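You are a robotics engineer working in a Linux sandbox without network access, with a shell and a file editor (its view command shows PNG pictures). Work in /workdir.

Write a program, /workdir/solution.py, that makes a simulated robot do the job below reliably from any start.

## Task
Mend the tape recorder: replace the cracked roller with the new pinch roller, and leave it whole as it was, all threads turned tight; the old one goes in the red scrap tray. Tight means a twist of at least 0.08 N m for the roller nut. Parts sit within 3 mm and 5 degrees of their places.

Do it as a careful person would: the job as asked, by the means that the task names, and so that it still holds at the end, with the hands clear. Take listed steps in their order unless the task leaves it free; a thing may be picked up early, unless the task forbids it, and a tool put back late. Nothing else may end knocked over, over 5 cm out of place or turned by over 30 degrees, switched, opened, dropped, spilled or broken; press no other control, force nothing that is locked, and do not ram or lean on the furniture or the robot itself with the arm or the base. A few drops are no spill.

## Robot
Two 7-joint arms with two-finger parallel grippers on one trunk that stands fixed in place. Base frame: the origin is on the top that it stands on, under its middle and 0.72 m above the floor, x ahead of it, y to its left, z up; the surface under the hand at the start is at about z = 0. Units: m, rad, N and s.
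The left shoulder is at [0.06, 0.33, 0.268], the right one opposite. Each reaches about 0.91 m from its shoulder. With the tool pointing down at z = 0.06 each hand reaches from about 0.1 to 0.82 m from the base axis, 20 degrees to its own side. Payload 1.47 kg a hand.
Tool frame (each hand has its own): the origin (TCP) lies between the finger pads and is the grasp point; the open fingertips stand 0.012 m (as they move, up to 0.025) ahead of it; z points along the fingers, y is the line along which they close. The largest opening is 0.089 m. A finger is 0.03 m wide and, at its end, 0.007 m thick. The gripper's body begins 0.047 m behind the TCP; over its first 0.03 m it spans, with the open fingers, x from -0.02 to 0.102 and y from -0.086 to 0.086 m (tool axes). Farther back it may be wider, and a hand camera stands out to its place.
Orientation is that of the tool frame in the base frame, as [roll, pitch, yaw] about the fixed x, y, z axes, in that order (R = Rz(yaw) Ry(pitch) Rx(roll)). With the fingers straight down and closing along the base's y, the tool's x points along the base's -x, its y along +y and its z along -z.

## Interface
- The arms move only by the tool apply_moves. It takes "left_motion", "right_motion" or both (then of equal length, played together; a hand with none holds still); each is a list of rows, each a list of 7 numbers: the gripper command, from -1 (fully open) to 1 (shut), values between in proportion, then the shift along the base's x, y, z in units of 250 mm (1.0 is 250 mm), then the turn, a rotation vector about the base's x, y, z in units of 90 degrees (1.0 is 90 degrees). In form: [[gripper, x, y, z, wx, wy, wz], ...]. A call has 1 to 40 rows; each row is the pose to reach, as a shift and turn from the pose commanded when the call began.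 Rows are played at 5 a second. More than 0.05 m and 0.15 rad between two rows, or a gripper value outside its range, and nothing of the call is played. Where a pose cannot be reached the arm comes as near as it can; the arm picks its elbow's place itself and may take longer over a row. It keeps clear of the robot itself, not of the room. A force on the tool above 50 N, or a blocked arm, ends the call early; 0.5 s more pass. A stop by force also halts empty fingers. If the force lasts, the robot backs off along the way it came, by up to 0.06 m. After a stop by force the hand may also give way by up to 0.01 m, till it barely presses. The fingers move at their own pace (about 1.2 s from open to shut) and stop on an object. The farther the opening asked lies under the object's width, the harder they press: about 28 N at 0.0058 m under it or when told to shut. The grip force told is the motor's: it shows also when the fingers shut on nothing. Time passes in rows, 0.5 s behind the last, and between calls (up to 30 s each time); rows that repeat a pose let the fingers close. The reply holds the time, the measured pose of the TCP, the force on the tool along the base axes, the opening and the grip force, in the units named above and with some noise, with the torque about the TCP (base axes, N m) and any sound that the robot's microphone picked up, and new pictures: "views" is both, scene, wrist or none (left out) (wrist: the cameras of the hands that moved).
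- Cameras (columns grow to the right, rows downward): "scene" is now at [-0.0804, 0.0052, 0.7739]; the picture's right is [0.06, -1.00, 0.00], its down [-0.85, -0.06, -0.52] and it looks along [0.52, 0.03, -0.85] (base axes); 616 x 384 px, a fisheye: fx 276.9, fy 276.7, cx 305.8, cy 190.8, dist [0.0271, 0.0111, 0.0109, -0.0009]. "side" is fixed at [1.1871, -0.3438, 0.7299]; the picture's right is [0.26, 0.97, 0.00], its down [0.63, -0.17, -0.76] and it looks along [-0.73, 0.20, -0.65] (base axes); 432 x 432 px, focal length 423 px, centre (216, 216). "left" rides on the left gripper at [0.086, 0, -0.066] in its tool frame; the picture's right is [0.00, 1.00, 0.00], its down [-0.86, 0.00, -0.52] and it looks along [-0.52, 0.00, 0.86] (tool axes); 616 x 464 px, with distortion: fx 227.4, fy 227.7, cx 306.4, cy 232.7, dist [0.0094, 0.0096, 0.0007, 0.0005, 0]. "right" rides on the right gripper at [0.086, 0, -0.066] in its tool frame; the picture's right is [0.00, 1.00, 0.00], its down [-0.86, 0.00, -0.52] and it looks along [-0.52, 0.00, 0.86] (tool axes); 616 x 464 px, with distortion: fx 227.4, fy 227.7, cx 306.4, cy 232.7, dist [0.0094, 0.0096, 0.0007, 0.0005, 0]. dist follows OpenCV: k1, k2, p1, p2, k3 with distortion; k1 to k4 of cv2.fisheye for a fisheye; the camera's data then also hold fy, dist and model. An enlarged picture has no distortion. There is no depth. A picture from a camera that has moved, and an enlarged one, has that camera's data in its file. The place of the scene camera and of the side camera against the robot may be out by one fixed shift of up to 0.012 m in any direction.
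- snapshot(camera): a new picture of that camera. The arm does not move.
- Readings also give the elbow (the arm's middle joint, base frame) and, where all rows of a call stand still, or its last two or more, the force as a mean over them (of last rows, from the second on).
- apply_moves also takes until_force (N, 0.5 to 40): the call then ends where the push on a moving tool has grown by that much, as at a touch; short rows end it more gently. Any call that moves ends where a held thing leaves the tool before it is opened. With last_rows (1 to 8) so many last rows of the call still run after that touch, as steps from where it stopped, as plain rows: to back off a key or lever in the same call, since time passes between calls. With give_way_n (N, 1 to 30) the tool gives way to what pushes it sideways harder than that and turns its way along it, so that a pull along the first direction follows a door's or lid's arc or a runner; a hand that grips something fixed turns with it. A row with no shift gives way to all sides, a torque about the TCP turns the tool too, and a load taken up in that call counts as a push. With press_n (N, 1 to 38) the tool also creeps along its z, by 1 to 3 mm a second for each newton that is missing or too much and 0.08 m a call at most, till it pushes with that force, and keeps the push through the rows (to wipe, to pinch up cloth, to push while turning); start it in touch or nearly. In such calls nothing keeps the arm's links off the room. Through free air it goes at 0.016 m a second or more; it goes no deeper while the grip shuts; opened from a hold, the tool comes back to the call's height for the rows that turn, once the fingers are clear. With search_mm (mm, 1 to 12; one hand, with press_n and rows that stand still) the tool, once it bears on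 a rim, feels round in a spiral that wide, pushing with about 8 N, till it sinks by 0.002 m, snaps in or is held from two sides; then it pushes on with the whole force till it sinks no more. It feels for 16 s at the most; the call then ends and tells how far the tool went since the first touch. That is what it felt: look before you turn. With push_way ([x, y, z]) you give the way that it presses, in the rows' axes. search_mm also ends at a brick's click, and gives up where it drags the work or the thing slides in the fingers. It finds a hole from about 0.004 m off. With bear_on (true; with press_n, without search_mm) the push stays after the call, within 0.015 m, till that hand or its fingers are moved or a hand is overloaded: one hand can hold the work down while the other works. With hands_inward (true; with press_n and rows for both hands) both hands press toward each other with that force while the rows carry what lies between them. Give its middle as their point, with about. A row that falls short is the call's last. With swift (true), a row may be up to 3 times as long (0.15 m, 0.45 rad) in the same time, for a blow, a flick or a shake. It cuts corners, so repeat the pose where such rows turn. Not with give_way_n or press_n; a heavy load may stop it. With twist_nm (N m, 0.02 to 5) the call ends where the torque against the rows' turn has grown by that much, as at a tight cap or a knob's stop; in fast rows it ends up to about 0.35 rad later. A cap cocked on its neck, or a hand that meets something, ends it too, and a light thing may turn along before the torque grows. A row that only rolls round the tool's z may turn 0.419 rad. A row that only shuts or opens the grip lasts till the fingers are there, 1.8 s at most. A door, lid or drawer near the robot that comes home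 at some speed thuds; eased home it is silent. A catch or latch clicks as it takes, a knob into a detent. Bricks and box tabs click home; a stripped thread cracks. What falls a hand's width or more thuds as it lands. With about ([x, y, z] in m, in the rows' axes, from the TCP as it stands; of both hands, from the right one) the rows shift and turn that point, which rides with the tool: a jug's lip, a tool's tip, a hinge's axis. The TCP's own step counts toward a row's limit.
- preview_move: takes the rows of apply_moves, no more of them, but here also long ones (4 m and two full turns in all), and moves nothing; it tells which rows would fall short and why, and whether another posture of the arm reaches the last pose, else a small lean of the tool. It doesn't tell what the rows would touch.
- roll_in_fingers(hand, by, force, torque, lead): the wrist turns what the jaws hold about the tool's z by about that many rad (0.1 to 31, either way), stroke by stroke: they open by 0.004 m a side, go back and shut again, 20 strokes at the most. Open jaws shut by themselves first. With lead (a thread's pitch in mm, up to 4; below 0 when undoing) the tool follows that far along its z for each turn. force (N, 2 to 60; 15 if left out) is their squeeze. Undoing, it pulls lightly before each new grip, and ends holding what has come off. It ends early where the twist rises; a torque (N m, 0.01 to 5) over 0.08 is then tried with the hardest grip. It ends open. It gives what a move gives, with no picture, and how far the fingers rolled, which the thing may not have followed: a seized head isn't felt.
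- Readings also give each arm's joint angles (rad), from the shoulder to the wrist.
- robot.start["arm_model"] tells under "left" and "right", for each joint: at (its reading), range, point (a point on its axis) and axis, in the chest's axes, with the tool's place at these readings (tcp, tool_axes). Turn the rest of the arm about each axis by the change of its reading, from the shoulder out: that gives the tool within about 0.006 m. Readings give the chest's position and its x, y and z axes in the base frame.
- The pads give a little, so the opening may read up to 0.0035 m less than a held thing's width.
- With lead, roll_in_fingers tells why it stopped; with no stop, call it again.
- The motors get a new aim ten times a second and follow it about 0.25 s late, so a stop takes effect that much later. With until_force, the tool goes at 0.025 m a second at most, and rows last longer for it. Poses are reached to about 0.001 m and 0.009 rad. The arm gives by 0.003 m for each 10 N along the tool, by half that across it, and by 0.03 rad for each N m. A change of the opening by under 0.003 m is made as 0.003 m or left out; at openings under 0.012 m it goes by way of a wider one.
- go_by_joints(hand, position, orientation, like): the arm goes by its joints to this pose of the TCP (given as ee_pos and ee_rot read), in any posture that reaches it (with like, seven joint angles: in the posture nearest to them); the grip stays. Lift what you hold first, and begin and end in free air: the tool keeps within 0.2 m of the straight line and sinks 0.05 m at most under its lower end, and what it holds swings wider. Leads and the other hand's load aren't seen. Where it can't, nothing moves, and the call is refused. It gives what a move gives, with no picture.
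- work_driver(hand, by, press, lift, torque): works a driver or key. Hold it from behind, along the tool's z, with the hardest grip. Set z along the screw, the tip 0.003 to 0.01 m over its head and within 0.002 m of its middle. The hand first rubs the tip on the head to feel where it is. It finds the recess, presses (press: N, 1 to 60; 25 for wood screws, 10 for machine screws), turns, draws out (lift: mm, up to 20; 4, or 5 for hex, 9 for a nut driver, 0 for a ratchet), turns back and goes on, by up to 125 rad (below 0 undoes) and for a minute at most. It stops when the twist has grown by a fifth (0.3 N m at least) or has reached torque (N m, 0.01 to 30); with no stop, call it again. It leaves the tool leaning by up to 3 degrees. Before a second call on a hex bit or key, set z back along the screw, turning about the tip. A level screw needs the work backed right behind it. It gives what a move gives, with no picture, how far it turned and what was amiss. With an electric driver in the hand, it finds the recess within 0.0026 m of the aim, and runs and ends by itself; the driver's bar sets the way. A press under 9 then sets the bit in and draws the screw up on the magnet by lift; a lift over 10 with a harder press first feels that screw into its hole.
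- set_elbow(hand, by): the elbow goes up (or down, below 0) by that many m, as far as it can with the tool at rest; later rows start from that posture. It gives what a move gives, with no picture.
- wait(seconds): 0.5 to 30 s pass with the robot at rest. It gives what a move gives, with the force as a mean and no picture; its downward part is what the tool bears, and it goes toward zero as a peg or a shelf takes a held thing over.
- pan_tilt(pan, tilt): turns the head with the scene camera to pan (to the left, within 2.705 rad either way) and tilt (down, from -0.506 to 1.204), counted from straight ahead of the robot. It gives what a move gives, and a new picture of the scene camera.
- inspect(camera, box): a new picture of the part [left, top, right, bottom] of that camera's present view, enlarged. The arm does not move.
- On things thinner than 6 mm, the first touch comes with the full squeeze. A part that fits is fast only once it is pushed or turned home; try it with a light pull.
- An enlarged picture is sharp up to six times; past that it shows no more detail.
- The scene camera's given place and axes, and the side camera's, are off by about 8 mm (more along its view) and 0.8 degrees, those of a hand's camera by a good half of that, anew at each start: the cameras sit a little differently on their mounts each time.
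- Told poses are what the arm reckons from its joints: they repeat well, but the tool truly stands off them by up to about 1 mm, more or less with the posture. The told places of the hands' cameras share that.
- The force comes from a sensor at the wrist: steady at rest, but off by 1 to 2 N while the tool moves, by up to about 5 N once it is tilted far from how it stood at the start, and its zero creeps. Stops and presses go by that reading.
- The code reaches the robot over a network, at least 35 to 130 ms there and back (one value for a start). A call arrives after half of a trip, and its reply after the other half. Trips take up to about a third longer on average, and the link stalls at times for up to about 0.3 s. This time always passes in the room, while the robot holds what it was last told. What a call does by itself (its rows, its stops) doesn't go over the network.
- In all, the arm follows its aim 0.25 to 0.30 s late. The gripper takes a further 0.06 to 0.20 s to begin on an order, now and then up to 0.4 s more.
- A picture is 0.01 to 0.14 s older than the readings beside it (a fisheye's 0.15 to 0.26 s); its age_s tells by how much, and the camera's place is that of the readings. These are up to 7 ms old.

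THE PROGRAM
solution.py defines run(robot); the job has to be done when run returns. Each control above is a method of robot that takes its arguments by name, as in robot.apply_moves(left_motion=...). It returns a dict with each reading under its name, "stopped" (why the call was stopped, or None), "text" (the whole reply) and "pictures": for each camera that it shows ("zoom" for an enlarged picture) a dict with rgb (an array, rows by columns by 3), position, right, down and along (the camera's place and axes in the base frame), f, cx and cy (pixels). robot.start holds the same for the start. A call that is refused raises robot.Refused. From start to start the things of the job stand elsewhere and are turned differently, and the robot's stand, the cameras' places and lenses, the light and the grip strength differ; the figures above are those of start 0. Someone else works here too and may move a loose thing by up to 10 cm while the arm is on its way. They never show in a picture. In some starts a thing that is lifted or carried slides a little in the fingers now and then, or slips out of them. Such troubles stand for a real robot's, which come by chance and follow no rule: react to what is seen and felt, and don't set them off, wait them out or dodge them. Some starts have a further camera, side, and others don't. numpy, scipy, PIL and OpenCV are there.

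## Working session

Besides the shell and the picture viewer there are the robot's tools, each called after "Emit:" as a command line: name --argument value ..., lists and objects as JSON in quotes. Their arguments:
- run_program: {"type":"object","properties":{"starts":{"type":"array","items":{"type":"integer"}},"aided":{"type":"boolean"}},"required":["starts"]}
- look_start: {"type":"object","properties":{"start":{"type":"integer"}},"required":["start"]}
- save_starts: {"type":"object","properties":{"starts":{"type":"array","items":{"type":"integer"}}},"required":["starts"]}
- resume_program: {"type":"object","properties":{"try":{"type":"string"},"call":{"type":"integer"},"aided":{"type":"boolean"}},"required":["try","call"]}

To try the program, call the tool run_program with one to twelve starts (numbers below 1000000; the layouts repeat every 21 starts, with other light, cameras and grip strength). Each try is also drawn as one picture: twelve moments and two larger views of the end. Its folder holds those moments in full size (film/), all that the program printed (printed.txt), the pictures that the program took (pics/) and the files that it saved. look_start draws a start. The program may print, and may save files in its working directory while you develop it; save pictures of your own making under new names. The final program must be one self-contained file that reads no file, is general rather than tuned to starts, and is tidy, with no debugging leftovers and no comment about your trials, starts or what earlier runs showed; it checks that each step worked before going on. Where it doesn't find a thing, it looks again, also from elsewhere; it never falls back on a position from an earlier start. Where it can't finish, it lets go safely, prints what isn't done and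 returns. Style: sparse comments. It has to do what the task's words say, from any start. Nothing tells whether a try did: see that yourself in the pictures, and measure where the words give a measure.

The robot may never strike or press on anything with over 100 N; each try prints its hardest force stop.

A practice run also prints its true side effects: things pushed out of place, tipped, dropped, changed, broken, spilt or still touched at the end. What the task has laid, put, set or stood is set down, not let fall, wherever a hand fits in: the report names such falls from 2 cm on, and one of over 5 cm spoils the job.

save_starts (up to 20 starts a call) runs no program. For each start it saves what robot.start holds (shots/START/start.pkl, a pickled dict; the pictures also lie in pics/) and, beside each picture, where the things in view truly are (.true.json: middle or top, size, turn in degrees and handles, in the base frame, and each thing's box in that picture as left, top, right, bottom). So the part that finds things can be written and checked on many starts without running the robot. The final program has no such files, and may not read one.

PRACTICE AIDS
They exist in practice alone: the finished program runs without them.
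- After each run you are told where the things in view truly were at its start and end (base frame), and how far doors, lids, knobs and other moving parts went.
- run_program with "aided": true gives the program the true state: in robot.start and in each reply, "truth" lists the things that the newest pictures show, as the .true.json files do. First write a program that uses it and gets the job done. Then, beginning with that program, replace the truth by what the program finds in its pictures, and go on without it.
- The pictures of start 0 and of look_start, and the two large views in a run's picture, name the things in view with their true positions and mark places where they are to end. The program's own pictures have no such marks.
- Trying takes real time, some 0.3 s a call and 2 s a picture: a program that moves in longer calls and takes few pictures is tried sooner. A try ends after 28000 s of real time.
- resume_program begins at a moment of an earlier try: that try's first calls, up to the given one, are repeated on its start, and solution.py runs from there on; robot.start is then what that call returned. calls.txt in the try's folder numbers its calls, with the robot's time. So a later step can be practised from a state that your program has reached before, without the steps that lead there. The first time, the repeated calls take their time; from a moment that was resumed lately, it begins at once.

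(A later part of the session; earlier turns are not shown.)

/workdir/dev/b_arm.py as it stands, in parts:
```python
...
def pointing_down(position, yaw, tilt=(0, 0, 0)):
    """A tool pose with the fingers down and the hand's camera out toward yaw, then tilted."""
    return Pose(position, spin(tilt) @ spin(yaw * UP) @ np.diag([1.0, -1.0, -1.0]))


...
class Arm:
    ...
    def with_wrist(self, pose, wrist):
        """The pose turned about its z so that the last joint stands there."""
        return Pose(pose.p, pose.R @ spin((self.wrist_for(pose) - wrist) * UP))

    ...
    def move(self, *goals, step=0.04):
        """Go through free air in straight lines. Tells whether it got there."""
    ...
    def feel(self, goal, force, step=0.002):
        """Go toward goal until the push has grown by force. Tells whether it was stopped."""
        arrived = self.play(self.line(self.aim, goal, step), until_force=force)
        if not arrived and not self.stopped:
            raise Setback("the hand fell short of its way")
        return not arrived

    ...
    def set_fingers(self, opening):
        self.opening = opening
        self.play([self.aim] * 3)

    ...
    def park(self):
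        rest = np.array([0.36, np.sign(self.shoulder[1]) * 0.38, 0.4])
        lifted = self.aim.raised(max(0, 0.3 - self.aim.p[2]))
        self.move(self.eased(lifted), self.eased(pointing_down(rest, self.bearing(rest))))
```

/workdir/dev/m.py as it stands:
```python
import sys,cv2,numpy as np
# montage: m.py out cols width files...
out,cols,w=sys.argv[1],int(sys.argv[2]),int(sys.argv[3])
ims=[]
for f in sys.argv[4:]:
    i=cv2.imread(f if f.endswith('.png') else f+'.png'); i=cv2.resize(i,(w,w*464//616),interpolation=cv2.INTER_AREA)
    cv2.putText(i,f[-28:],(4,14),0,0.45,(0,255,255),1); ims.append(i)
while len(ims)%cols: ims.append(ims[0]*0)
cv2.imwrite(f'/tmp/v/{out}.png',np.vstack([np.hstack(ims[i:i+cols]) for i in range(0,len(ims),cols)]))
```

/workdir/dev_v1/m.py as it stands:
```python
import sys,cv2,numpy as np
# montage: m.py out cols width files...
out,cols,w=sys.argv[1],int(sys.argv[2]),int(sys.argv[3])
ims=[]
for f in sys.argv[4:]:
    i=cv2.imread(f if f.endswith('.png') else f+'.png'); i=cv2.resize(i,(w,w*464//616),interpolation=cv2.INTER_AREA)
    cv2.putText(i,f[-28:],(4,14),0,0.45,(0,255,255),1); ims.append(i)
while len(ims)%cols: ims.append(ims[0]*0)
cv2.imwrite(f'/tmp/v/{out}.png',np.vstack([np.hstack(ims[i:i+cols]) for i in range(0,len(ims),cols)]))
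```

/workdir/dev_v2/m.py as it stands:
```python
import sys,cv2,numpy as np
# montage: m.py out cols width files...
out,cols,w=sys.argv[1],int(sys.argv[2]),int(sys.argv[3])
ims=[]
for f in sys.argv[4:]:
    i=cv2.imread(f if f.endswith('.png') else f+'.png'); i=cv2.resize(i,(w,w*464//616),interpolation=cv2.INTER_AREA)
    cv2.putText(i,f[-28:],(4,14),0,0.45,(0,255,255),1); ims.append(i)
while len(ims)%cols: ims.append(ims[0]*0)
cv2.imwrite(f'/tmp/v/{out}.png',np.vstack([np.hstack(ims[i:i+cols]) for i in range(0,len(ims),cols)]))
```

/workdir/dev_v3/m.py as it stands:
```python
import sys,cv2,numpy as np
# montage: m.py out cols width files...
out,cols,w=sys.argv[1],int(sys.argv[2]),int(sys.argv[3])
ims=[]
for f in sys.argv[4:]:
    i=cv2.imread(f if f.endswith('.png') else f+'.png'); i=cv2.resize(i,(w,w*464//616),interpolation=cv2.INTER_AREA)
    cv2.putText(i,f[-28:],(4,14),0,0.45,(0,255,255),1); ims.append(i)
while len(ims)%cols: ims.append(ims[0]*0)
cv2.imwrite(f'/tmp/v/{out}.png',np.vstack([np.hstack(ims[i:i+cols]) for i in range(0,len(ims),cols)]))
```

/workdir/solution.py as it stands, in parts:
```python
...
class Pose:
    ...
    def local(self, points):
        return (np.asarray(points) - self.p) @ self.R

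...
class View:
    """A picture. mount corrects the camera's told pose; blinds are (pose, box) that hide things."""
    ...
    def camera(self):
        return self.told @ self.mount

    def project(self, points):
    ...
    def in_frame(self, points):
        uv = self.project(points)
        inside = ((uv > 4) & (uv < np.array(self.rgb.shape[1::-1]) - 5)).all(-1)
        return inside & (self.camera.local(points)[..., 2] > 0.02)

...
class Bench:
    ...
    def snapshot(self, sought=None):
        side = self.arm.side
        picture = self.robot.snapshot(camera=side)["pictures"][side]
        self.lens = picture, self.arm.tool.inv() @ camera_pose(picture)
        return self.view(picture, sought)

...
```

View /tmp/v/a.png

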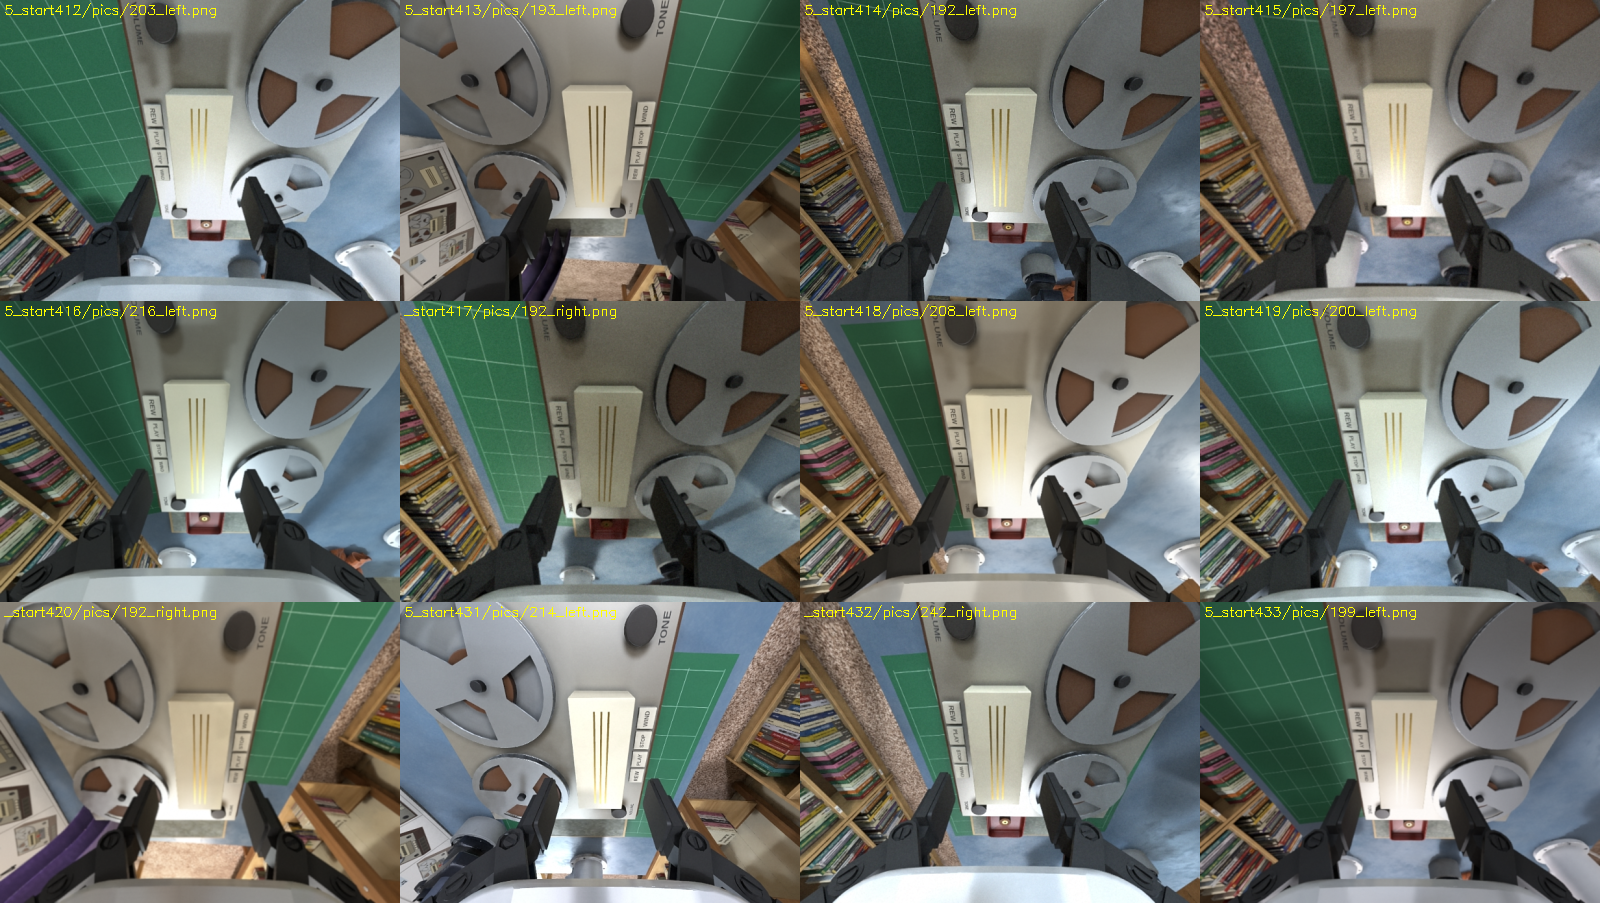

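View /tmp/v/b.png

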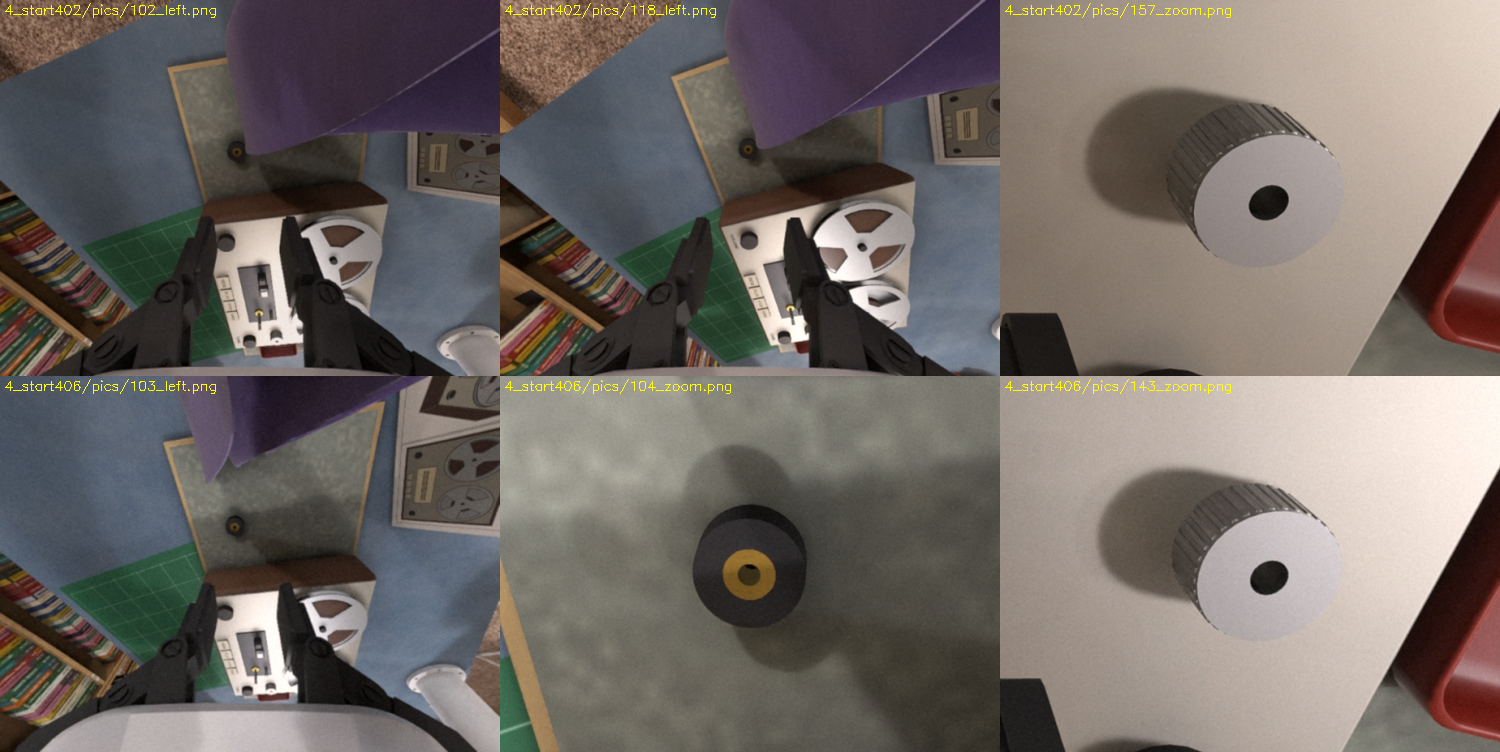

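```bash
cd /workdir; cat runs/034_start402/pics/102_left.json | tr -d ' \n' | cut -c1-600; echo; cat > dev/t14.py <<'E'
import sys,json,glob; sys.path.insert(0,'/workdir')
import numpy as np, cv2
from solution import *
def load(f):
    j=json.load(open(f[:-4]+'.json')); j=j.get('camera',j) if isinstance(j.get('camera'),dict) else j
    j['rgb']=cv2.imread(f)[:,:,::-1].copy(); return View(j)
def purple(rgb):
    r,g,b=np.moveaxis(rgb,-1,0); return (b>1.28*g)&(r>1.08*g)&(b>r*1.02)&(b>22)
def carve(d):
    g=np.array(np.meshgrid(np.arange(.55,1.1,.005),np.arange(-.35,.35,.005),np.arange(0,.45,.005),indexing='ij')).reshape(3,-1).T
    yes=np.zeros(len(g)); seen=np.zeros(len(g))
    for f in sorted(glob.glob(d+'/pics/*.png')):
        if 'zoom' in f: continue
        v=load(f); m=cv2.dilate(cv2.morphologyEx(purple(v.rgb).astype(np.uint8),cv2.MORPH_OPEN,np.ones((2,2))),np.ones((9,9)))
        if m.sum()<400: continue
        q=v.camera.local(g); ok=v.in_frame(g)&(np.hypot(q[:,0],q[:,1])<1.8*q[:,2]); uv=v.project(g[ok]).astype(int)
        seen[ok]+=1; yes[ok]+=m[uv[:,1],uv[:,0]]
    return g[(yes>=4)&(yes>=0.7*seen)]
if __name__=='__main__':
    for d in sys.argv[1:]:
        P=carve(d); print(d,len(P))
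        for z in np.arange(0,.45,.05):
            Q=P[(P[:,2]>=z)&(P[:,2]<z+.05)]
            if len(Q): print('  z %.2f x %.3f..%.3f y %.3f..%.3f'%(z,Q[:,0].min(),Q[:,0].max(),Q[:,1].min(),Q[:,1].max()),len(Q))
        for f in sorted(glob.glob(d+'/pics/*.png')):
            if 'scene' in f or 'side' in f: continue
            c=load(f).camera.p; k=np.linalg.norm(P-c,axis=1).min()
            if k<0.1: print('  ',f[-14:],c.round(3),round(k,3))
E
python3 dev/t14.py runs/034_start402 runs/034_start406
```

```text
{"position":[0.75,-0.0098,0.2854],"right":[-0.3417,-0.9397,0.0088],"down":[-0.8563,0.3152,0.4092],"along":[-0.3873,0.1323,-0.9125],"f":227.4,"cx":306.4,"cy":232.7,"fy":227.7,"dist":[0.0094,0.0096,0.0007,0.0005,0],"model":"radial","age_s":0.047}

runs/034_start402 22095
  z 0.00 x 0.685..1.095 y -0.160..-0.005 6543
  z 0.05 x 0.685..1.095 y -0.155..-0.005 5723
  z 0.10 x 0.695..1.095 y -0.140..-0.005 4366
  z 0.15 x 0.700..0.980 y -0.125..-0.035 2643
  z 0.20 x 0.700..0.840 y -0.115..-0.045 2472
  z 0.25 x 0.705..0.840 y -0.105..-0.050 348
   s/102_left.png [ 0.75  -0.01   0.285] 0.049
   s/103_zoom.png [ 0.75  -0.01   0.286] 0.049
   s/106_zoom.png [ 0.767 -0.003  0.15 ] 0.034
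   s/116_zoom.png [ 0.767 -0.004  0.239] 0.051
   s/118_left.png [ 0.748 -0.004  0.286] 0.055
   s/119_zoom.png [ 0.748 -0.004  0.285] 0.055
   s/122_zoom.png [ 0.767 -0.003  0.15 ] 0.034
   s/132_zoom.png [ 0.767 -0.004  0.239] 0.051
   s/134_left.png [ 0.747 -0.004  0.286] 0.055
   s/135_zoom.png [ 0.747 -0.004  0.285] 0.055
   s/138_zoom.png [ 0.768 -0.003  0.149] 0.034
runs/034_start406 8182
  z 0.00 x 0.680..0.815 y -0.080..0.015 2323
  z 0.05 x 0.650..0.820 y -0.100..0.015 2756
  z 0.10 x 0.620..0.800 y -0.110..0.000 2261
  z 0.15 x 0.625..0.755 y -0.110..-0.015 695
  z 0.20 x 0.705..0.765 y -0.130..-0.085 147
   s/103_left.png [ 0.717 -0.045  0.275] 0.052
   s/104_zoom.png [ 0.717 -0.045  0.276] 0.052
   s/107_zoom.png [ 0.715 -0.028  0.137] 0.004
   s/125_zoom.png [0.574 0.06  0.215] 0.099
```

```bash
cd /workdir; python3 dev/m.py a 3 520 runs/034_start402/pics/007_scene.png runs/034_start402/pics/000_side.png runs/034_start402/film/08_342s.png runs/035_start413/pics/007_scene.png runs/035_start431/pics/007_scene.png runs/035_start432/pics/007_scene.png; for d in runs/033_start20[036] runs/033_start21[02]; do grep -c -i -E "stopped in|blocked" $d/printed.txt; grep -i -E "stopped in|blocked" $d/printed.txt | grep -v until_force | cut -c1-260 | head -3; done
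```

```text
2
   #528 t=832.8 appl 3 {'press_n': 6, 'search_mm': 2} p=[ 36.3 -61.2 117. ] F=[-0.4, 0.0, 0.4] Mz=0.04 gap=0.028 j7=-0.559 el=0.52 ['the left tool went since the first touch: [-0.0007, 0.0003, -0.0175]', 'stopped in row 3 (left hand): it sank and bears again, 
   #548 t=862.2 appl 3 {'press_n': 6, 'search_mm': 2} p=[ 35.8 -60.7 135. ] F=[-1.0, 0.2, 0.0] Mz=0.02 gap=0.0211 j7=-0.332 el=0.53 ['the left tool went since the first touch: [-0.0004, 0.0002, -0.0001]', 'stopped in row 3 (left hand): it sank and bears again,
0
0
0
0
```

View /tmp/v/a.png

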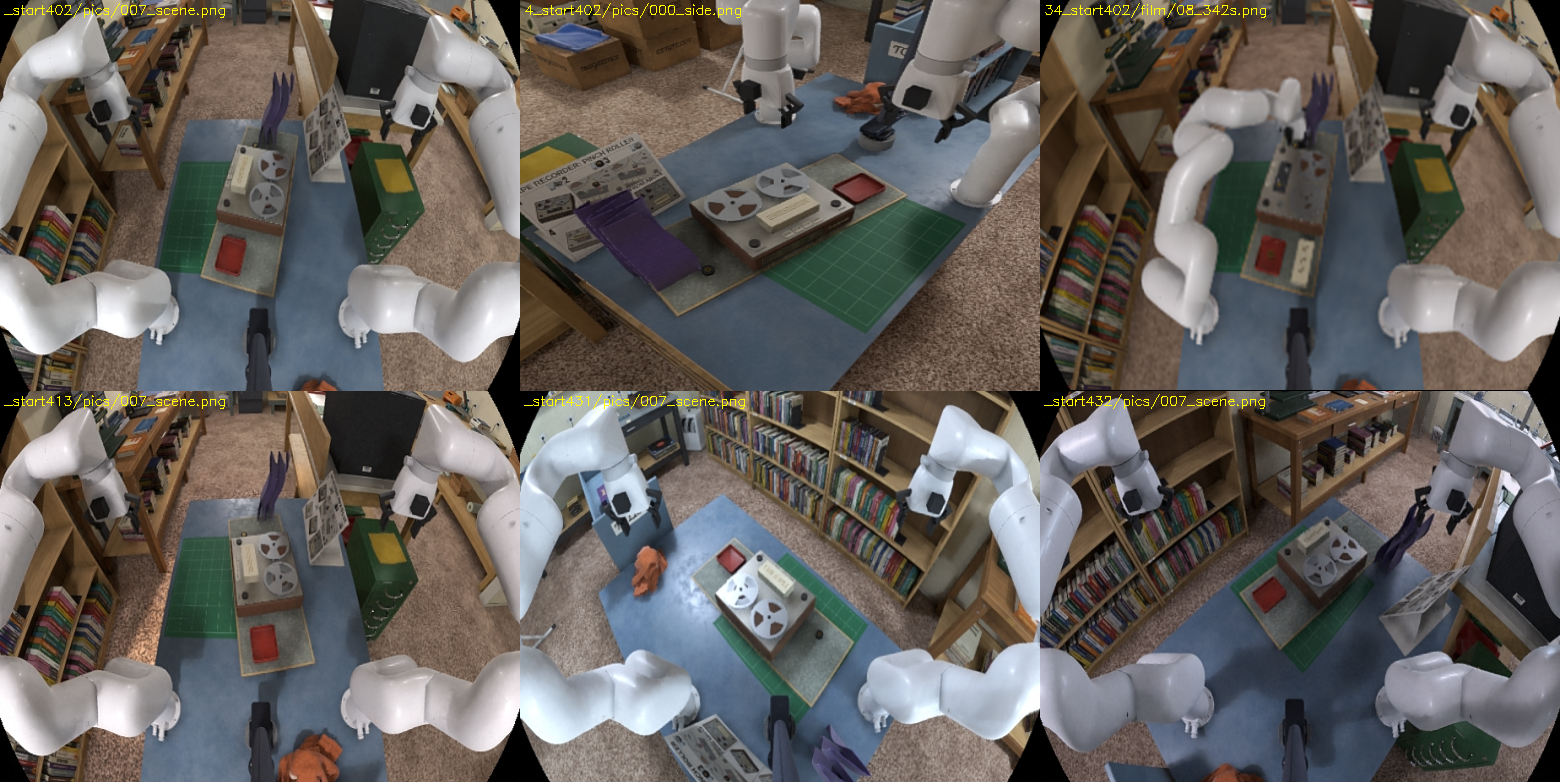

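```bash
cd /workdir; cmp solution.py dev/final_034.py && echo backup ok; cat dev/a_vision.py dev/b_arm.py > solution.py; cat >> solution.py <<'E'


def run(robot):
    np.set_printoptions(precision=3, suppress=True)
    arms = [Arm(robot, s) for s in ("left", "right")]
    for a in arms:
        a.park()
    arm = arms[0]
    arm.set_fingers(0)
    tilt = np.array([0.2, -0.55, 0])
    def at(x, y, z):
        return arm.with_wrist(pointing_down((x, y, z), 0, tilt), 0)
    for z in (0.17, 0.11):
        print("start", arm.move(at(0.74, 0.08, 0.3), at(0.74, 0.08, z)), arm.tool.p)
        for y in (0.0, -0.04, -0.08, -0.12):
            try:
                hit = arm.feel(at(0.74, y, z), 3, 0.005)
            except Setback as s:
                hit = str(s)
            print(z, y, hit, arm.tool.p, arm.force, arm.stopped)
            robot.snapshot(camera="side")
            if hit:
                break
        arm.feel(at(0.74, 0.08, z), 15, 0.005)
E
```

```text
backup ok
```

Emit:
run_program --starts '[402]' --aided true

```text
start 402: the program ran to its end; ended at 57 s after 25 calls; force stops 0; side effects: none; picture: runs/036_start402/film.png
truly, at the start (base frame, m): tape recorder middle [0.476, 0.01, 0.061], turned 168.0 degrees; pinch roller middle [0.699, 0.024, 0.014], turned 168.0 degrees; head cover middle [0.488, 0.067, 0.101], turned 168.0 degrees; red scrap tray inside top [0.245, 0.1, 0.012], turned 168.0 degrees; repair board middle [0.476, 0.01, 0.004], turned 168.0 degrees; red scrap tray middle [0.245, 0.1, 0.019], turned 168.0 degrees
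truly, at the end (base frame, m): tape recorder middle [0.476, 0.01, 0.061], turned 168.0 degrees; pinch roller middle [0.699, 0.024, 0.014], turned 168.0 degrees; head cover middle [0.488, 0.067, 0.101], turned 168.0 degrees; red scrap tray inside top [0.245, 0.1, 0.012], turned 168.0 degrees; repair board middle [0.476, 0.01, 0.004], turned 168.0 degrees; recorder leaflet middle [0.7, -0.297, 0.107], turned 179.0 degrees
start True [0.74 0.08 0.17]
0.17 0.0 False [0.74 0.   0.17] [-1.3  0.1  0.2] 
0.17 -0.04 False [ 0.74 -0.04  0.17] [-1.1 -0.1  0.3] 
0.17 -0.08 False [ 0.74  -0.078  0.17 ] [-1.   0.1  0.6] 
0.17 -0.12 the hand fell short of its way [ 0.739 -0.08   0.169] [-1.4 -0.1  0.5] 
start True [0.739 0.08  0.11 ]
0.11 0.0 False [0.74 0.   0.11] [-1.2 -0.1  0.6] 
0.11 -0.04 False [ 0.74 -0.04  0.11] [-0.9  0.   0.3] 
0.11 -0.08 False [ 0.74  -0.08   0.109] [-1.3 -0.2  0.5] 
0.11 -0.12 the hand fell short of its way [ 0.739 -0.088  0.111] [-1.3  0.2  0.9]
```

```bash
cd /workdir; cp dev/final_034.py solution.py; d=$(ls -d runs/036_*); ls $d/pics | grep png | tr '\n' ' '; python3 dev/m.py a 3 500 $(ls $d/pics/*side.png | tail -n +2 | head -9)
```

```text
000_left.png 000_right.png 000_scene.png 000_side.png 011_side.png 014_side.png 016_side.png 018_side.png 024_side.png 026_side.png 029_side.png 031_side.png 
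```

View /tmp/v/a.png

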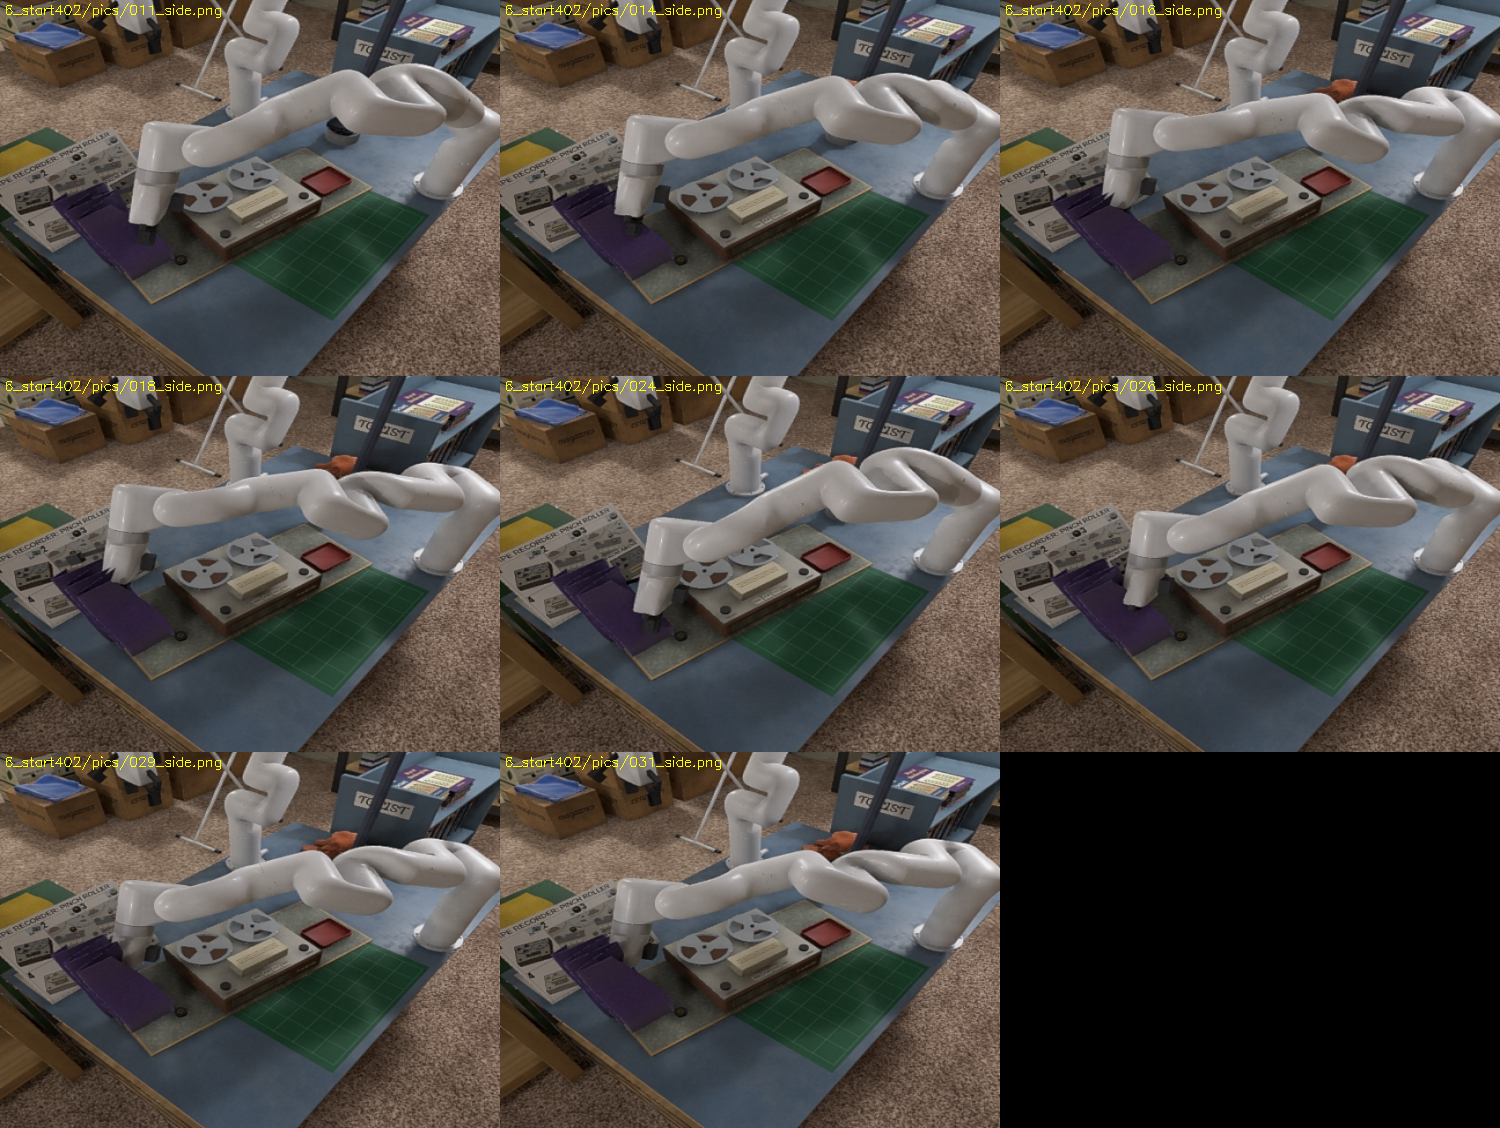

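```bash
cd /workdir; cmp solution.py runs/035_start433/solution.py && echo "same file as tried"
```

```text
same file as tried
```

Emit:
run_program --starts '[500,507,514,521,528,535,602,610,618,726,834,942]'

```text
start 500: the program ran to its end; ended at 586 s after 177 calls; force stops 0; side effects: none; picture: runs/037_start500/film.png
truly, at the start (base frame, m): tape recorder middle [0.492, 0.084, 0.061], turned 165.0 degrees; pinch roller middle [0.715, 0.085, 0.014], turned 165.0 degrees; head cover middle [0.507, 0.14, 0.101], turned 165.0 degrees; red scrap tray inside top [0.266, 0.187, 0.012], turned 165.0 degrees; red scrap tray middle [0.266, 0.187, 0.019], turned 165.0 degrees; repair board middle [0.492, 0.084, 0.004], turned 165.0 degrees
truly, at the end (base frame, m): tape recorder middle [0.492, 0.084, 0.061], turned 165.0 degrees; pinch roller middle [0.474, 0.154, 0.095], turned -113.0 degrees; roller nut middle [0.474, 0.153, 0.108], turned -166.0 degrees; head cover middle [0.508, 0.14, 0.101], turned 165.0 degrees; cracked roller middle [0.267, 0.187, 0.018], turned 151.0 degrees; red scrap tray inside top [0.266, 0.187, 0.012], turned 165.0 degrees; red scrap tray middle [0.266, 0.187, 0.019], turned 165.0 degrees
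truly, parts that move: white carton left bottom flap turns from 90 (shut) to 0 (open) degrees: 0 at the start, 0 to 0 on the way, 0 at the end; white carton back bottom flap turns from 90 (shut) to 0 (open) degrees: 0 at the start, 0 to 0 on the way, 0 at the end; white carton front bottom flap turns from 90 (shut) to 0 (open) degrees: 0 at the start, 0 to 0 on the way, 0 at the end
done: find the tape recorder
done: take the head cover off
done: take the roller nut off
done: put the cracked roller in the scrap tray
done: fit the new roller
the nut stands a twist of 0.21 N m
done: screw the roller nut tight
done: press the head cover on

start 507: the program ran to its end; ended at 620 s after 196 calls; force stops 0; side effects: none; picture: runs/037_start507/film.png
truly, at the start (base frame, m): tape recorder middle [0.476, 0.01, 0.061], turned 168.0 degrees; pinch roller middle [0.699, 0.024, 0.014], turned 168.0 degrees; head cover middle [0.488, 0.067, 0.101], turned 168.0 degrees; red scrap tray inside top [0.245, 0.1, 0.012], turned 168.0 degrees; red scrap tray middle [0.245, 0.1, 0.019], turned 168.0 degrees; repair board middle [0.476, 0.01, 0.004], turned 168.0 degrees
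truly, at the end (base frame, m): tape recorder middle [0.477, 0.01, 0.061], turned 168.0 degrees; pinch roller middle [0.454, 0.078, 0.095], turned 103.0 degrees; roller nut middle [0.454, 0.078, 0.108], turned 36.0 degrees; head cover middle [0.489, 0.067, 0.101], turned 168.0 degrees; cracked roller middle [0.247, 0.1, 0.018], turned 157.0 degrees; red scrap tray inside top [0.245, 0.1, 0.012], turned 168.0 degrees
done: find the tape recorder
done: take the head cover off
done: take the roller nut off
done: put the cracked roller in the scrap tray
done: fit the new roller
the nut stands a twist of 0.21 N m
done: screw the roller nut tight
done: press the head cover on

start 514: the program ran to its end; ended at 602 s after 170 calls; force stops 0; side effects: none; picture: runs/037_start514/film.png
truly, at the start (base frame, m): tape recorder middle [0.465, 0.051, 0.061], turned -178.0 degrees; pinch roller middle [0.679, 0.117, 0.014], turned -178.0 degrees; head cover middle [0.464, 0.109, 0.101], turned -178.0 degrees; red scrap tray inside top [0.219, 0.084, 0.012], turned -178.0 degrees; repair board middle [0.465, 0.051, 0.004], turned -178.0 degrees; red scrap tray middle [0.219, 0.084, 0.019], turned -178.0 degrees; recorder leaflet middle [0.68, -0.238, 0.107], turned -174.0 degrees
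truly, at the end (base frame, m): tape recorder middle [0.466, 0.051, 0.061], turned -178.0 degrees; pinch roller middle [0.428, 0.112, 0.095], turned 116.0 degrees; roller nut middle [0.428, 0.112, 0.108], turned 4.0 degrees; head cover middle [0.464, 0.109, 0.101], turned -179.0 degrees; cracked roller middle [0.221, 0.082, 0.018], turned 168.0 degrees; red scrap tray inside top [0.22, 0.084, 0.012], turned -178.0 degrees
done: find the tape recorder
done: take the head cover off
done: take the roller nut off
done: put the cracked roller in the scrap tray
done: fit the new roller
the nut stands a twist of 0.24 N m
done: screw the roller nut tight
done: press the head cover on

start 521: the program ran to its end; ended at 590 s after 167 calls; force stops 0; side effects: none; picture: runs/037_start521/film.png
truly, at the start (base frame, m): tape recorder middle [0.492, 0.084, 0.061], turned 165.0 degrees; pinch roller middle [0.715, 0.085, 0.014], turned 165.0 degrees; head cover middle [0.507, 0.14, 0.101], turned 165.0 degrees; red scrap tray inside top [0.266, 0.187, 0.012], turned 165.0 degrees; red scrap tray middle [0.266, 0.187, 0.019], turned 165.0 degrees; repair board middle [0.492, 0.084, 0.004], turned 165.0 degrees
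truly, at the end (base frame, m): tape recorder middle [0.492, 0.084, 0.061], turned 165.0 degrees; pinch roller middle [0.474, 0.153, 0.095], turned 97.0 degrees; roller nut middle [0.474, 0.153, 0.108], turned 143.0 degrees; head cover middle [0.507, 0.14, 0.101], turned 165.0 degrees; cracked roller middle [0.268, 0.186, 0.018], turned 150.0 degrees; red scrap tray inside top [0.266, 0.187, 0.012], turned 165.0 degrees; red scrap tray middle [0.266, 0.187, 0.019], turned 165.0 degrees
truly, parts that move: white carton left bottom flap turns from 90 (shut) to 0 (open) degrees: 0 at the start, 0 to 0 on the way, 0 at the end; white carton back bottom flap turns from 90 (shut) to 0 (open) degrees: 0 at the start, 0 to 0 on the way, 0 at the end; white carton front bottom flap turns from 90 (shut) to 0 (open) degrees: 0 at the start, 0 to 0 on the way, 0 at the end
done: find the tape recorder
done: take the head cover off
done: take the roller nut off
done: put the cracked roller in the scrap tray
done: fit the new roller
the nut stands a twist of 0.26 N m
done: screw the roller nut tight
done: press the head cover on

start 528: the program ran to its end; ended at 610 s after 171 calls; force stops 0; side effects: none; picture: runs/037_start528/film.png
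truly, at the start (base frame, m): tape recorder middle [0.476, 0.01, 0.061], turned 168.0 degrees; pinch roller middle [0.699, 0.024, 0.014], turned 168.0 degrees; head cover middle [0.488, 0.067, 0.101], turned 168.0 degrees; red scrap tray inside top [0.245, 0.1, 0.012], turned 168.0 degrees; red scrap tray middle [0.245, 0.1, 0.019], turned 168.0 degrees; repair board middle [0.476, 0.01, 0.004], turned 168.0 degrees
truly, at the end (base frame, m): tape recorder middle [0.477, 0.01, 0.061], turned 168.0 degrees; pinch roller middle [0.454, 0.079, 0.095], turned -129.0 degrees; roller nut middle [0.454, 0.078, 0.108], turned -159.0 degrees; head cover middle [0.489, 0.067, 0.101], turned 168.0 degrees; cracked roller middle [0.247, 0.101, 0.018], turned -174.0 degrees; red scrap tray inside top [0.245, 0.1, 0.012], turned 168.0 degrees
done: find the tape recorder
done: take the head cover off
done: take the roller nut off
done: put the cracked roller in the scrap tray
done: fit the new roller
the nut stands a twist of 0.22 N m
done: screw the roller nut tight
done: press the head cover on

start 535: the program ran to its end; ended at 587 s after 172 calls; force stops 0; side effects: none; picture: runs/037_start535/film.png
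truly, at the start (base frame, m): tape recorder middle [0.465, 0.051, 0.061], turned -178.0 degrees; pinch roller middle [0.679, 0.117, 0.014], turned -178.0 degrees; head cover middle [0.464, 0.109, 0.101], turned -178.0 degrees; red scrap tray inside top [0.219, 0.084, 0.012], turned -178.0 degrees; repair board middle [0.465, 0.051, 0.004], turned -178.0 degrees; red scrap tray middle [0.219, 0.084, 0.019], turned -178.0 degrees
truly, at the end (base frame, m): tape recorder middle [0.466, 0.051, 0.061], turned -178.0 degrees; pinch roller middle [0.428, 0.112, 0.095], turned 123.0 degrees; roller nut middle [0.428, 0.112, 0.108], turned 15.0 degrees; head cover middle [0.464, 0.109, 0.101], turned -178.0 degrees; cracked roller middle [0.222, 0.082, 0.018], turned 169.0 degrees; red scrap tray inside top [0.22, 0.084, 0.012], turned -178.0 degrees
done: find the tape recorder
done: take the head cover off
done: take the roller nut off
done: put the cracked roller in the scrap tray
done: fit the new roller
the nut stands a twist of 0.23 N m
done: screw the roller nut tight
done: press the head cover on

start 602: the program ran to its end; ended at 592 s after 177 calls; force stops 0; side effects: none; picture: runs/037_start602/film.png
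truly, at the start (base frame, m): tape recorder middle [0.513, -0.018, 0.061], turned -172.0 degrees; pinch roller middle [0.717, 0.071, 0.014], turned -172.0 degrees; head cover middle [0.504, 0.039, 0.101], turned -172.0 degrees; red scrap tray inside top [0.264, -0.013, 0.012], turned -172.0 degrees; repair board middle [0.513, -0.018, 0.004], turned -172.0 degrees; red scrap tray middle [0.264, -0.013, 0.019], turned -172.0 degrees
truly, at the end (base frame, m): tape recorder middle [0.513, -0.018, 0.061], turned -172.0 degrees; pinch roller middle [0.468, 0.038, 0.095], turned -180.0 degrees; roller nut middle [0.468, 0.038, 0.108], turned 8.0 degrees; head cover middle [0.504, 0.039, 0.101], turned -172.0 degrees; cracked roller middle [0.267, -0.015, 0.018], turned -179.0 degrees; red scrap tray inside top [0.264, -0.013, 0.012], turned -172.0 degrees
done: find the tape recorder
done: take the head cover off
done: take the roller nut off
done: put the cracked roller in the scrap tray
done: fit the new roller
the nut stands a twist of 0.21 N m
done: screw the roller nut tight
done: press the head cover on

start 610: the program ran to its end; ended at 611 s after 189 calls; force stops 0; side effects: none; picture: runs/037_start610/film.png
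truly, at the start (base frame, m): tape recorder middle [0.466, 0.133, 0.061], turned 174.0 degrees; pinch roller middle [0.686, 0.172, 0.014], turned 174.0 degrees; head cover middle [0.472, 0.191, 0.101], turned 174.0 degrees; red scrap tray inside top [0.226, 0.197, 0.012], turned 174.0 degrees; repair board middle [0.466, 0.133, 0.004], turned 174.0 degrees; recorder leaflet middle [0.579, -0.248, 0.107], turned 163.0 degrees; red scrap tray middle [0.226, 0.197, 0.019], turned 174.0 degrees
truly, at the end (base frame, m): tape recorder middle [0.466, 0.133, 0.061], turned 174.0 degrees; pinch roller middle [0.436, 0.198, 0.095], turned 114.0 degrees; roller nut middle [0.437, 0.198, 0.108], turned 160.0 degrees; head cover middle [0.472, 0.191, 0.101], turned 174.0 degrees; cracked roller middle [0.229, 0.197, 0.018], turned 159.0 degrees; red scrap tray inside top [0.226, 0.197, 0.012], turned 174.0 degrees; recorder leaflet middle [0.579, -0.248, 0.107], turned 163.0 degrees; red scrap tray middle [0.226, 0.197, 0.019], turned 174.0 degrees
done: find the tape recorder
done: take the head cover off
done: take the roller nut off
done: put the cracked roller in the scrap tray
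done: fit the new roller
the nut stands a twist of 0.21 N m
done: screw the roller nut tight
done: press the head cover on

start 618: the program ran to its end; ended at 579 s after 172 calls; force stops 0; side effects: none; picture: runs/037_start618/film.png
truly, at the start (base frame, m): tape recorder middle [0.506, 0.084, 0.061], turned 156.0 degrees; pinch roller middle [0.727, 0.053, 0.014], turned 156.0 degrees; head cover middle [0.53, 0.137, 0.101], turned 156.0 degrees; red scrap tray inside top [0.298, 0.218, 0.012], turned 156.0 degrees; red scrap tray middle [0.298, 0.218, 0.019], turned 156.0 degrees; repair board middle [0.506, 0.083, 0.004], turned 156.0 degrees
truly, at the end (base frame, m): tape recorder middle [0.507, 0.084, 0.061], turned 156.0 degrees; pinch roller middle [0.498, 0.155, 0.095], turned -122.0 degrees; roller nut middle [0.498, 0.155, 0.108], turned 156.0 degrees; head cover middle [0.53, 0.137, 0.101], turned 157.0 degrees; cracked roller middle [0.299, 0.217, 0.018], turned 7.0 degrees; red scrap tray inside top [0.298, 0.218, 0.012], turned 156.0 degrees; red scrap tray middle [0.298, 0.218, 0.019], turned 156.0 degrees
done: find the tape recorder
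done: take the head cover off
done: take the roller nut off
done: put the cracked roller in the scrap tray
done: fit the new roller
the nut stands a twist of 0.22 N m
done: screw the roller nut tight
done: press the head cover on

start 726: the program ran to its end; ended at 694 s after 223 calls; force stops 0; side effects: none; picture: runs/037_start726/film.png
truly, at the start (base frame, m): tape recorder middle [0.553, -0.116, 0.061], turned 130.0 degrees; pinch roller middle [0.738, -0.241, 0.014], turned 130.0 degrees; head cover middle [0.597, -0.078, 0.101], turned 130.0 degrees; red scrap tray inside top [0.424, 0.097, 0.012], turned 130.0 degrees; red scrap tray middle [0.424, 0.097, 0.019], turned 130.0 degrees; repair board middle [0.553, -0.116, 0.004], turned 130.0 degrees; recorder leaflet middle [0.355, -0.505, 0.107], turned 120.0 degrees
truly, at the end (base frame, m): tape recorder middle [0.553, -0.116, 0.061], turned 130.0 degrees; pinch roller middle [0.576, -0.048, 0.095], turned -173.0 degrees; roller nut middle [0.577, -0.048, 0.108], turned 173.0 degrees; head cover middle [0.597, -0.078, 0.101], turned 130.0 degrees; cracked roller middle [0.426, 0.098, 0.018], turned 145.0 degrees; red scrap tray inside top [0.425, 0.097, 0.012], turned 130.0 degrees; recorder leaflet middle [0.355, -0.505, 0.107], turned 120.0 degrees
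setback: the hand's camera did not make out the tape recorder
setback: the hand's camera did not make out the tape recorder
setback: the hand's camera did not make out the tape recorder
done: find the tape recorder
done: take the head cover off
done: take the roller nut off
done: put the cracked roller in the scrap tray
done: fit the new roller
the nut stands a twist of 0.23 N m
done: screw the roller nut tight
done: press the head cover on

start 834: the program ran to its end; ended at 606 s after 186 calls; force stops 0; side effects: none; picture: runs/037_start834/film.png
truly, at the start (base frame, m): tape recorder middle [0.444, 0.104, 0.061], turned -174.0 degrees; pinch roller middle [0.652, 0.186, 0.014], turned -174.0 degrees; head cover middle [0.438, 0.162, 0.101], turned -174.0 degrees; red scrap tray inside top [0.196, 0.12, 0.012], turned -174.0 degrees; repair board middle [0.444, 0.104, 0.004], turned -174.0 degrees; red scrap tray middle [0.196, 0.12, 0.019], turned -174.0 degrees
truly, at the end (base frame, m): tape recorder middle [0.444, 0.104, 0.061], turned -174.0 degrees; pinch roller middle [0.402, 0.162, 0.095], turned 124.0 degrees; roller nut middle [0.402, 0.162, 0.108], turned 5.0 degrees; head cover middle [0.438, 0.162, 0.101], turned -174.0 degrees; cracked roller middle [0.198, 0.117, 0.018], turned 178.0 degrees; red scrap tray inside top [0.196, 0.119, 0.012], turned -174.0 degrees
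done: find the tape recorder
done: take the head cover off
done: take the roller nut off
done: put the cracked roller in the scrap tray
done: fit the new roller
the nut stands a twist of 0.21 N m
done: screw the roller nut tight
done: press the head cover on

start 942: the program ran to its end; ended at 622 s after 187 calls; force stops 0; side effects: none; picture: runs/037_start942/film.png
truly, at the start (base frame, m): tape recorder middle [0.408, -0.149, 0.061], turned 140.0 degrees; pinch roller middle [0.611, -0.242, 0.014], turned 140.0 degrees; head cover middle [0.446, -0.104, 0.101], turned 140.0 degrees; red scrap tray inside top [0.248, 0.041, 0.012], turned 140.0 degrees; red scrap tray middle [0.248, 0.041, 0.019], turned 140.0 degrees; recorder leaflet middle [0.295, -0.461, 0.107], turned 119.0 degrees; repair board middle [0.408, -0.149, 0.004], turned 140.0 degrees
truly, at the end (base frame, m): tape recorder middle [0.408, -0.148, 0.061], turned 140.0 degrees; pinch roller middle [0.421, -0.078, 0.095], turned -171.0 degrees; roller nut middle [0.421, -0.078, 0.108], turned 151.0 degrees; head cover middle [0.446, -0.104, 0.101], turned 140.0 degrees; cracked roller middle [0.246, 0.041, 0.018], turned 158.0 degrees; red scrap tray inside top [0.248, 0.041, 0.012], turned 140.0 degrees; recorder leaflet middle [0.295, -0.461, 0.107], turned 119.0 degrees
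done: find the tape recorder
done: take the head cover off
done: take the roller nut off
done: put the cracked roller in the scrap tray
done: fit the new roller
the nut stands a twist of 0.21 N m
done: screw the roller nut tight
done: press the head cover on
```

```bash
cd /workdir; d=runs/037_start726; ls $d/pics | grep png | head -32 | tr '\n' ' '; python3 dev/m.py a 4 400 $(ls $d/pics/*.png | grep -v '/000' | head -12); cat dev/off.py | head -40
```

```text
000_left.png 000_right.png 000_scene.png 000_side.png 007_scene.png 010_right.png 014_right.png 016_right.png 019_right.png 022_right.png 029_scene.png 032_right.png 035_right.png 037_right.png 040_right.png 042_right.png 050_scene.png 053_right.png 056_right.png 058_right.png 061_right.png 063_right.png 071_scene.png 073_right.png 076_right.png 078_right.png 081_right.png 083_right.png 086_right.png 087_right.png 089_right.png 092_right.png # offline helpers
import json,glob,os
exec(open('/workdir/dev/a_vision.py').read())
np.set_printoptions(precision=2,suppress=True,linewidth=200)
def pic(path):
    d=json.load(open(path+'.json')); d['rgb']=cv2.imread(path+'.png')[...,::-1].copy(); return d
def draw(view,edges,name,scale=2,crop=None):
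    im=cv2.resize(view.lens['rgb'][...,::-1].copy(),None,fx=scale,fy=scale,interpolation=cv2.INTER_CUBIC)
    shown,found,uv,n=view.edges_near(edges,2.5)
    pr=view.project(edges[:,:3])
    for s,f,a,b in zip(shown,found,pr,uv):
        ok=f and np.linalg.norm(a-b)<1.5
        cv2.circle(im,tuple(((a+0.5)*scale-0.5).round().astype(int).tolist()),1,(255,0,0) if not s else (0,255,0) if ok else (0,0,255),-1)
    if crop: im=im[crop[1]*scale:crop[3]*scale,crop[0]*scale:crop[2]*scale]
    if name: cv2.imwrite(name,im)
    return im
C=Pose((0.086,0,-0.066),np.column_stack([[0,1,0],[-0.856,0,-0.517],[-0.517,0,0.856]]))
```

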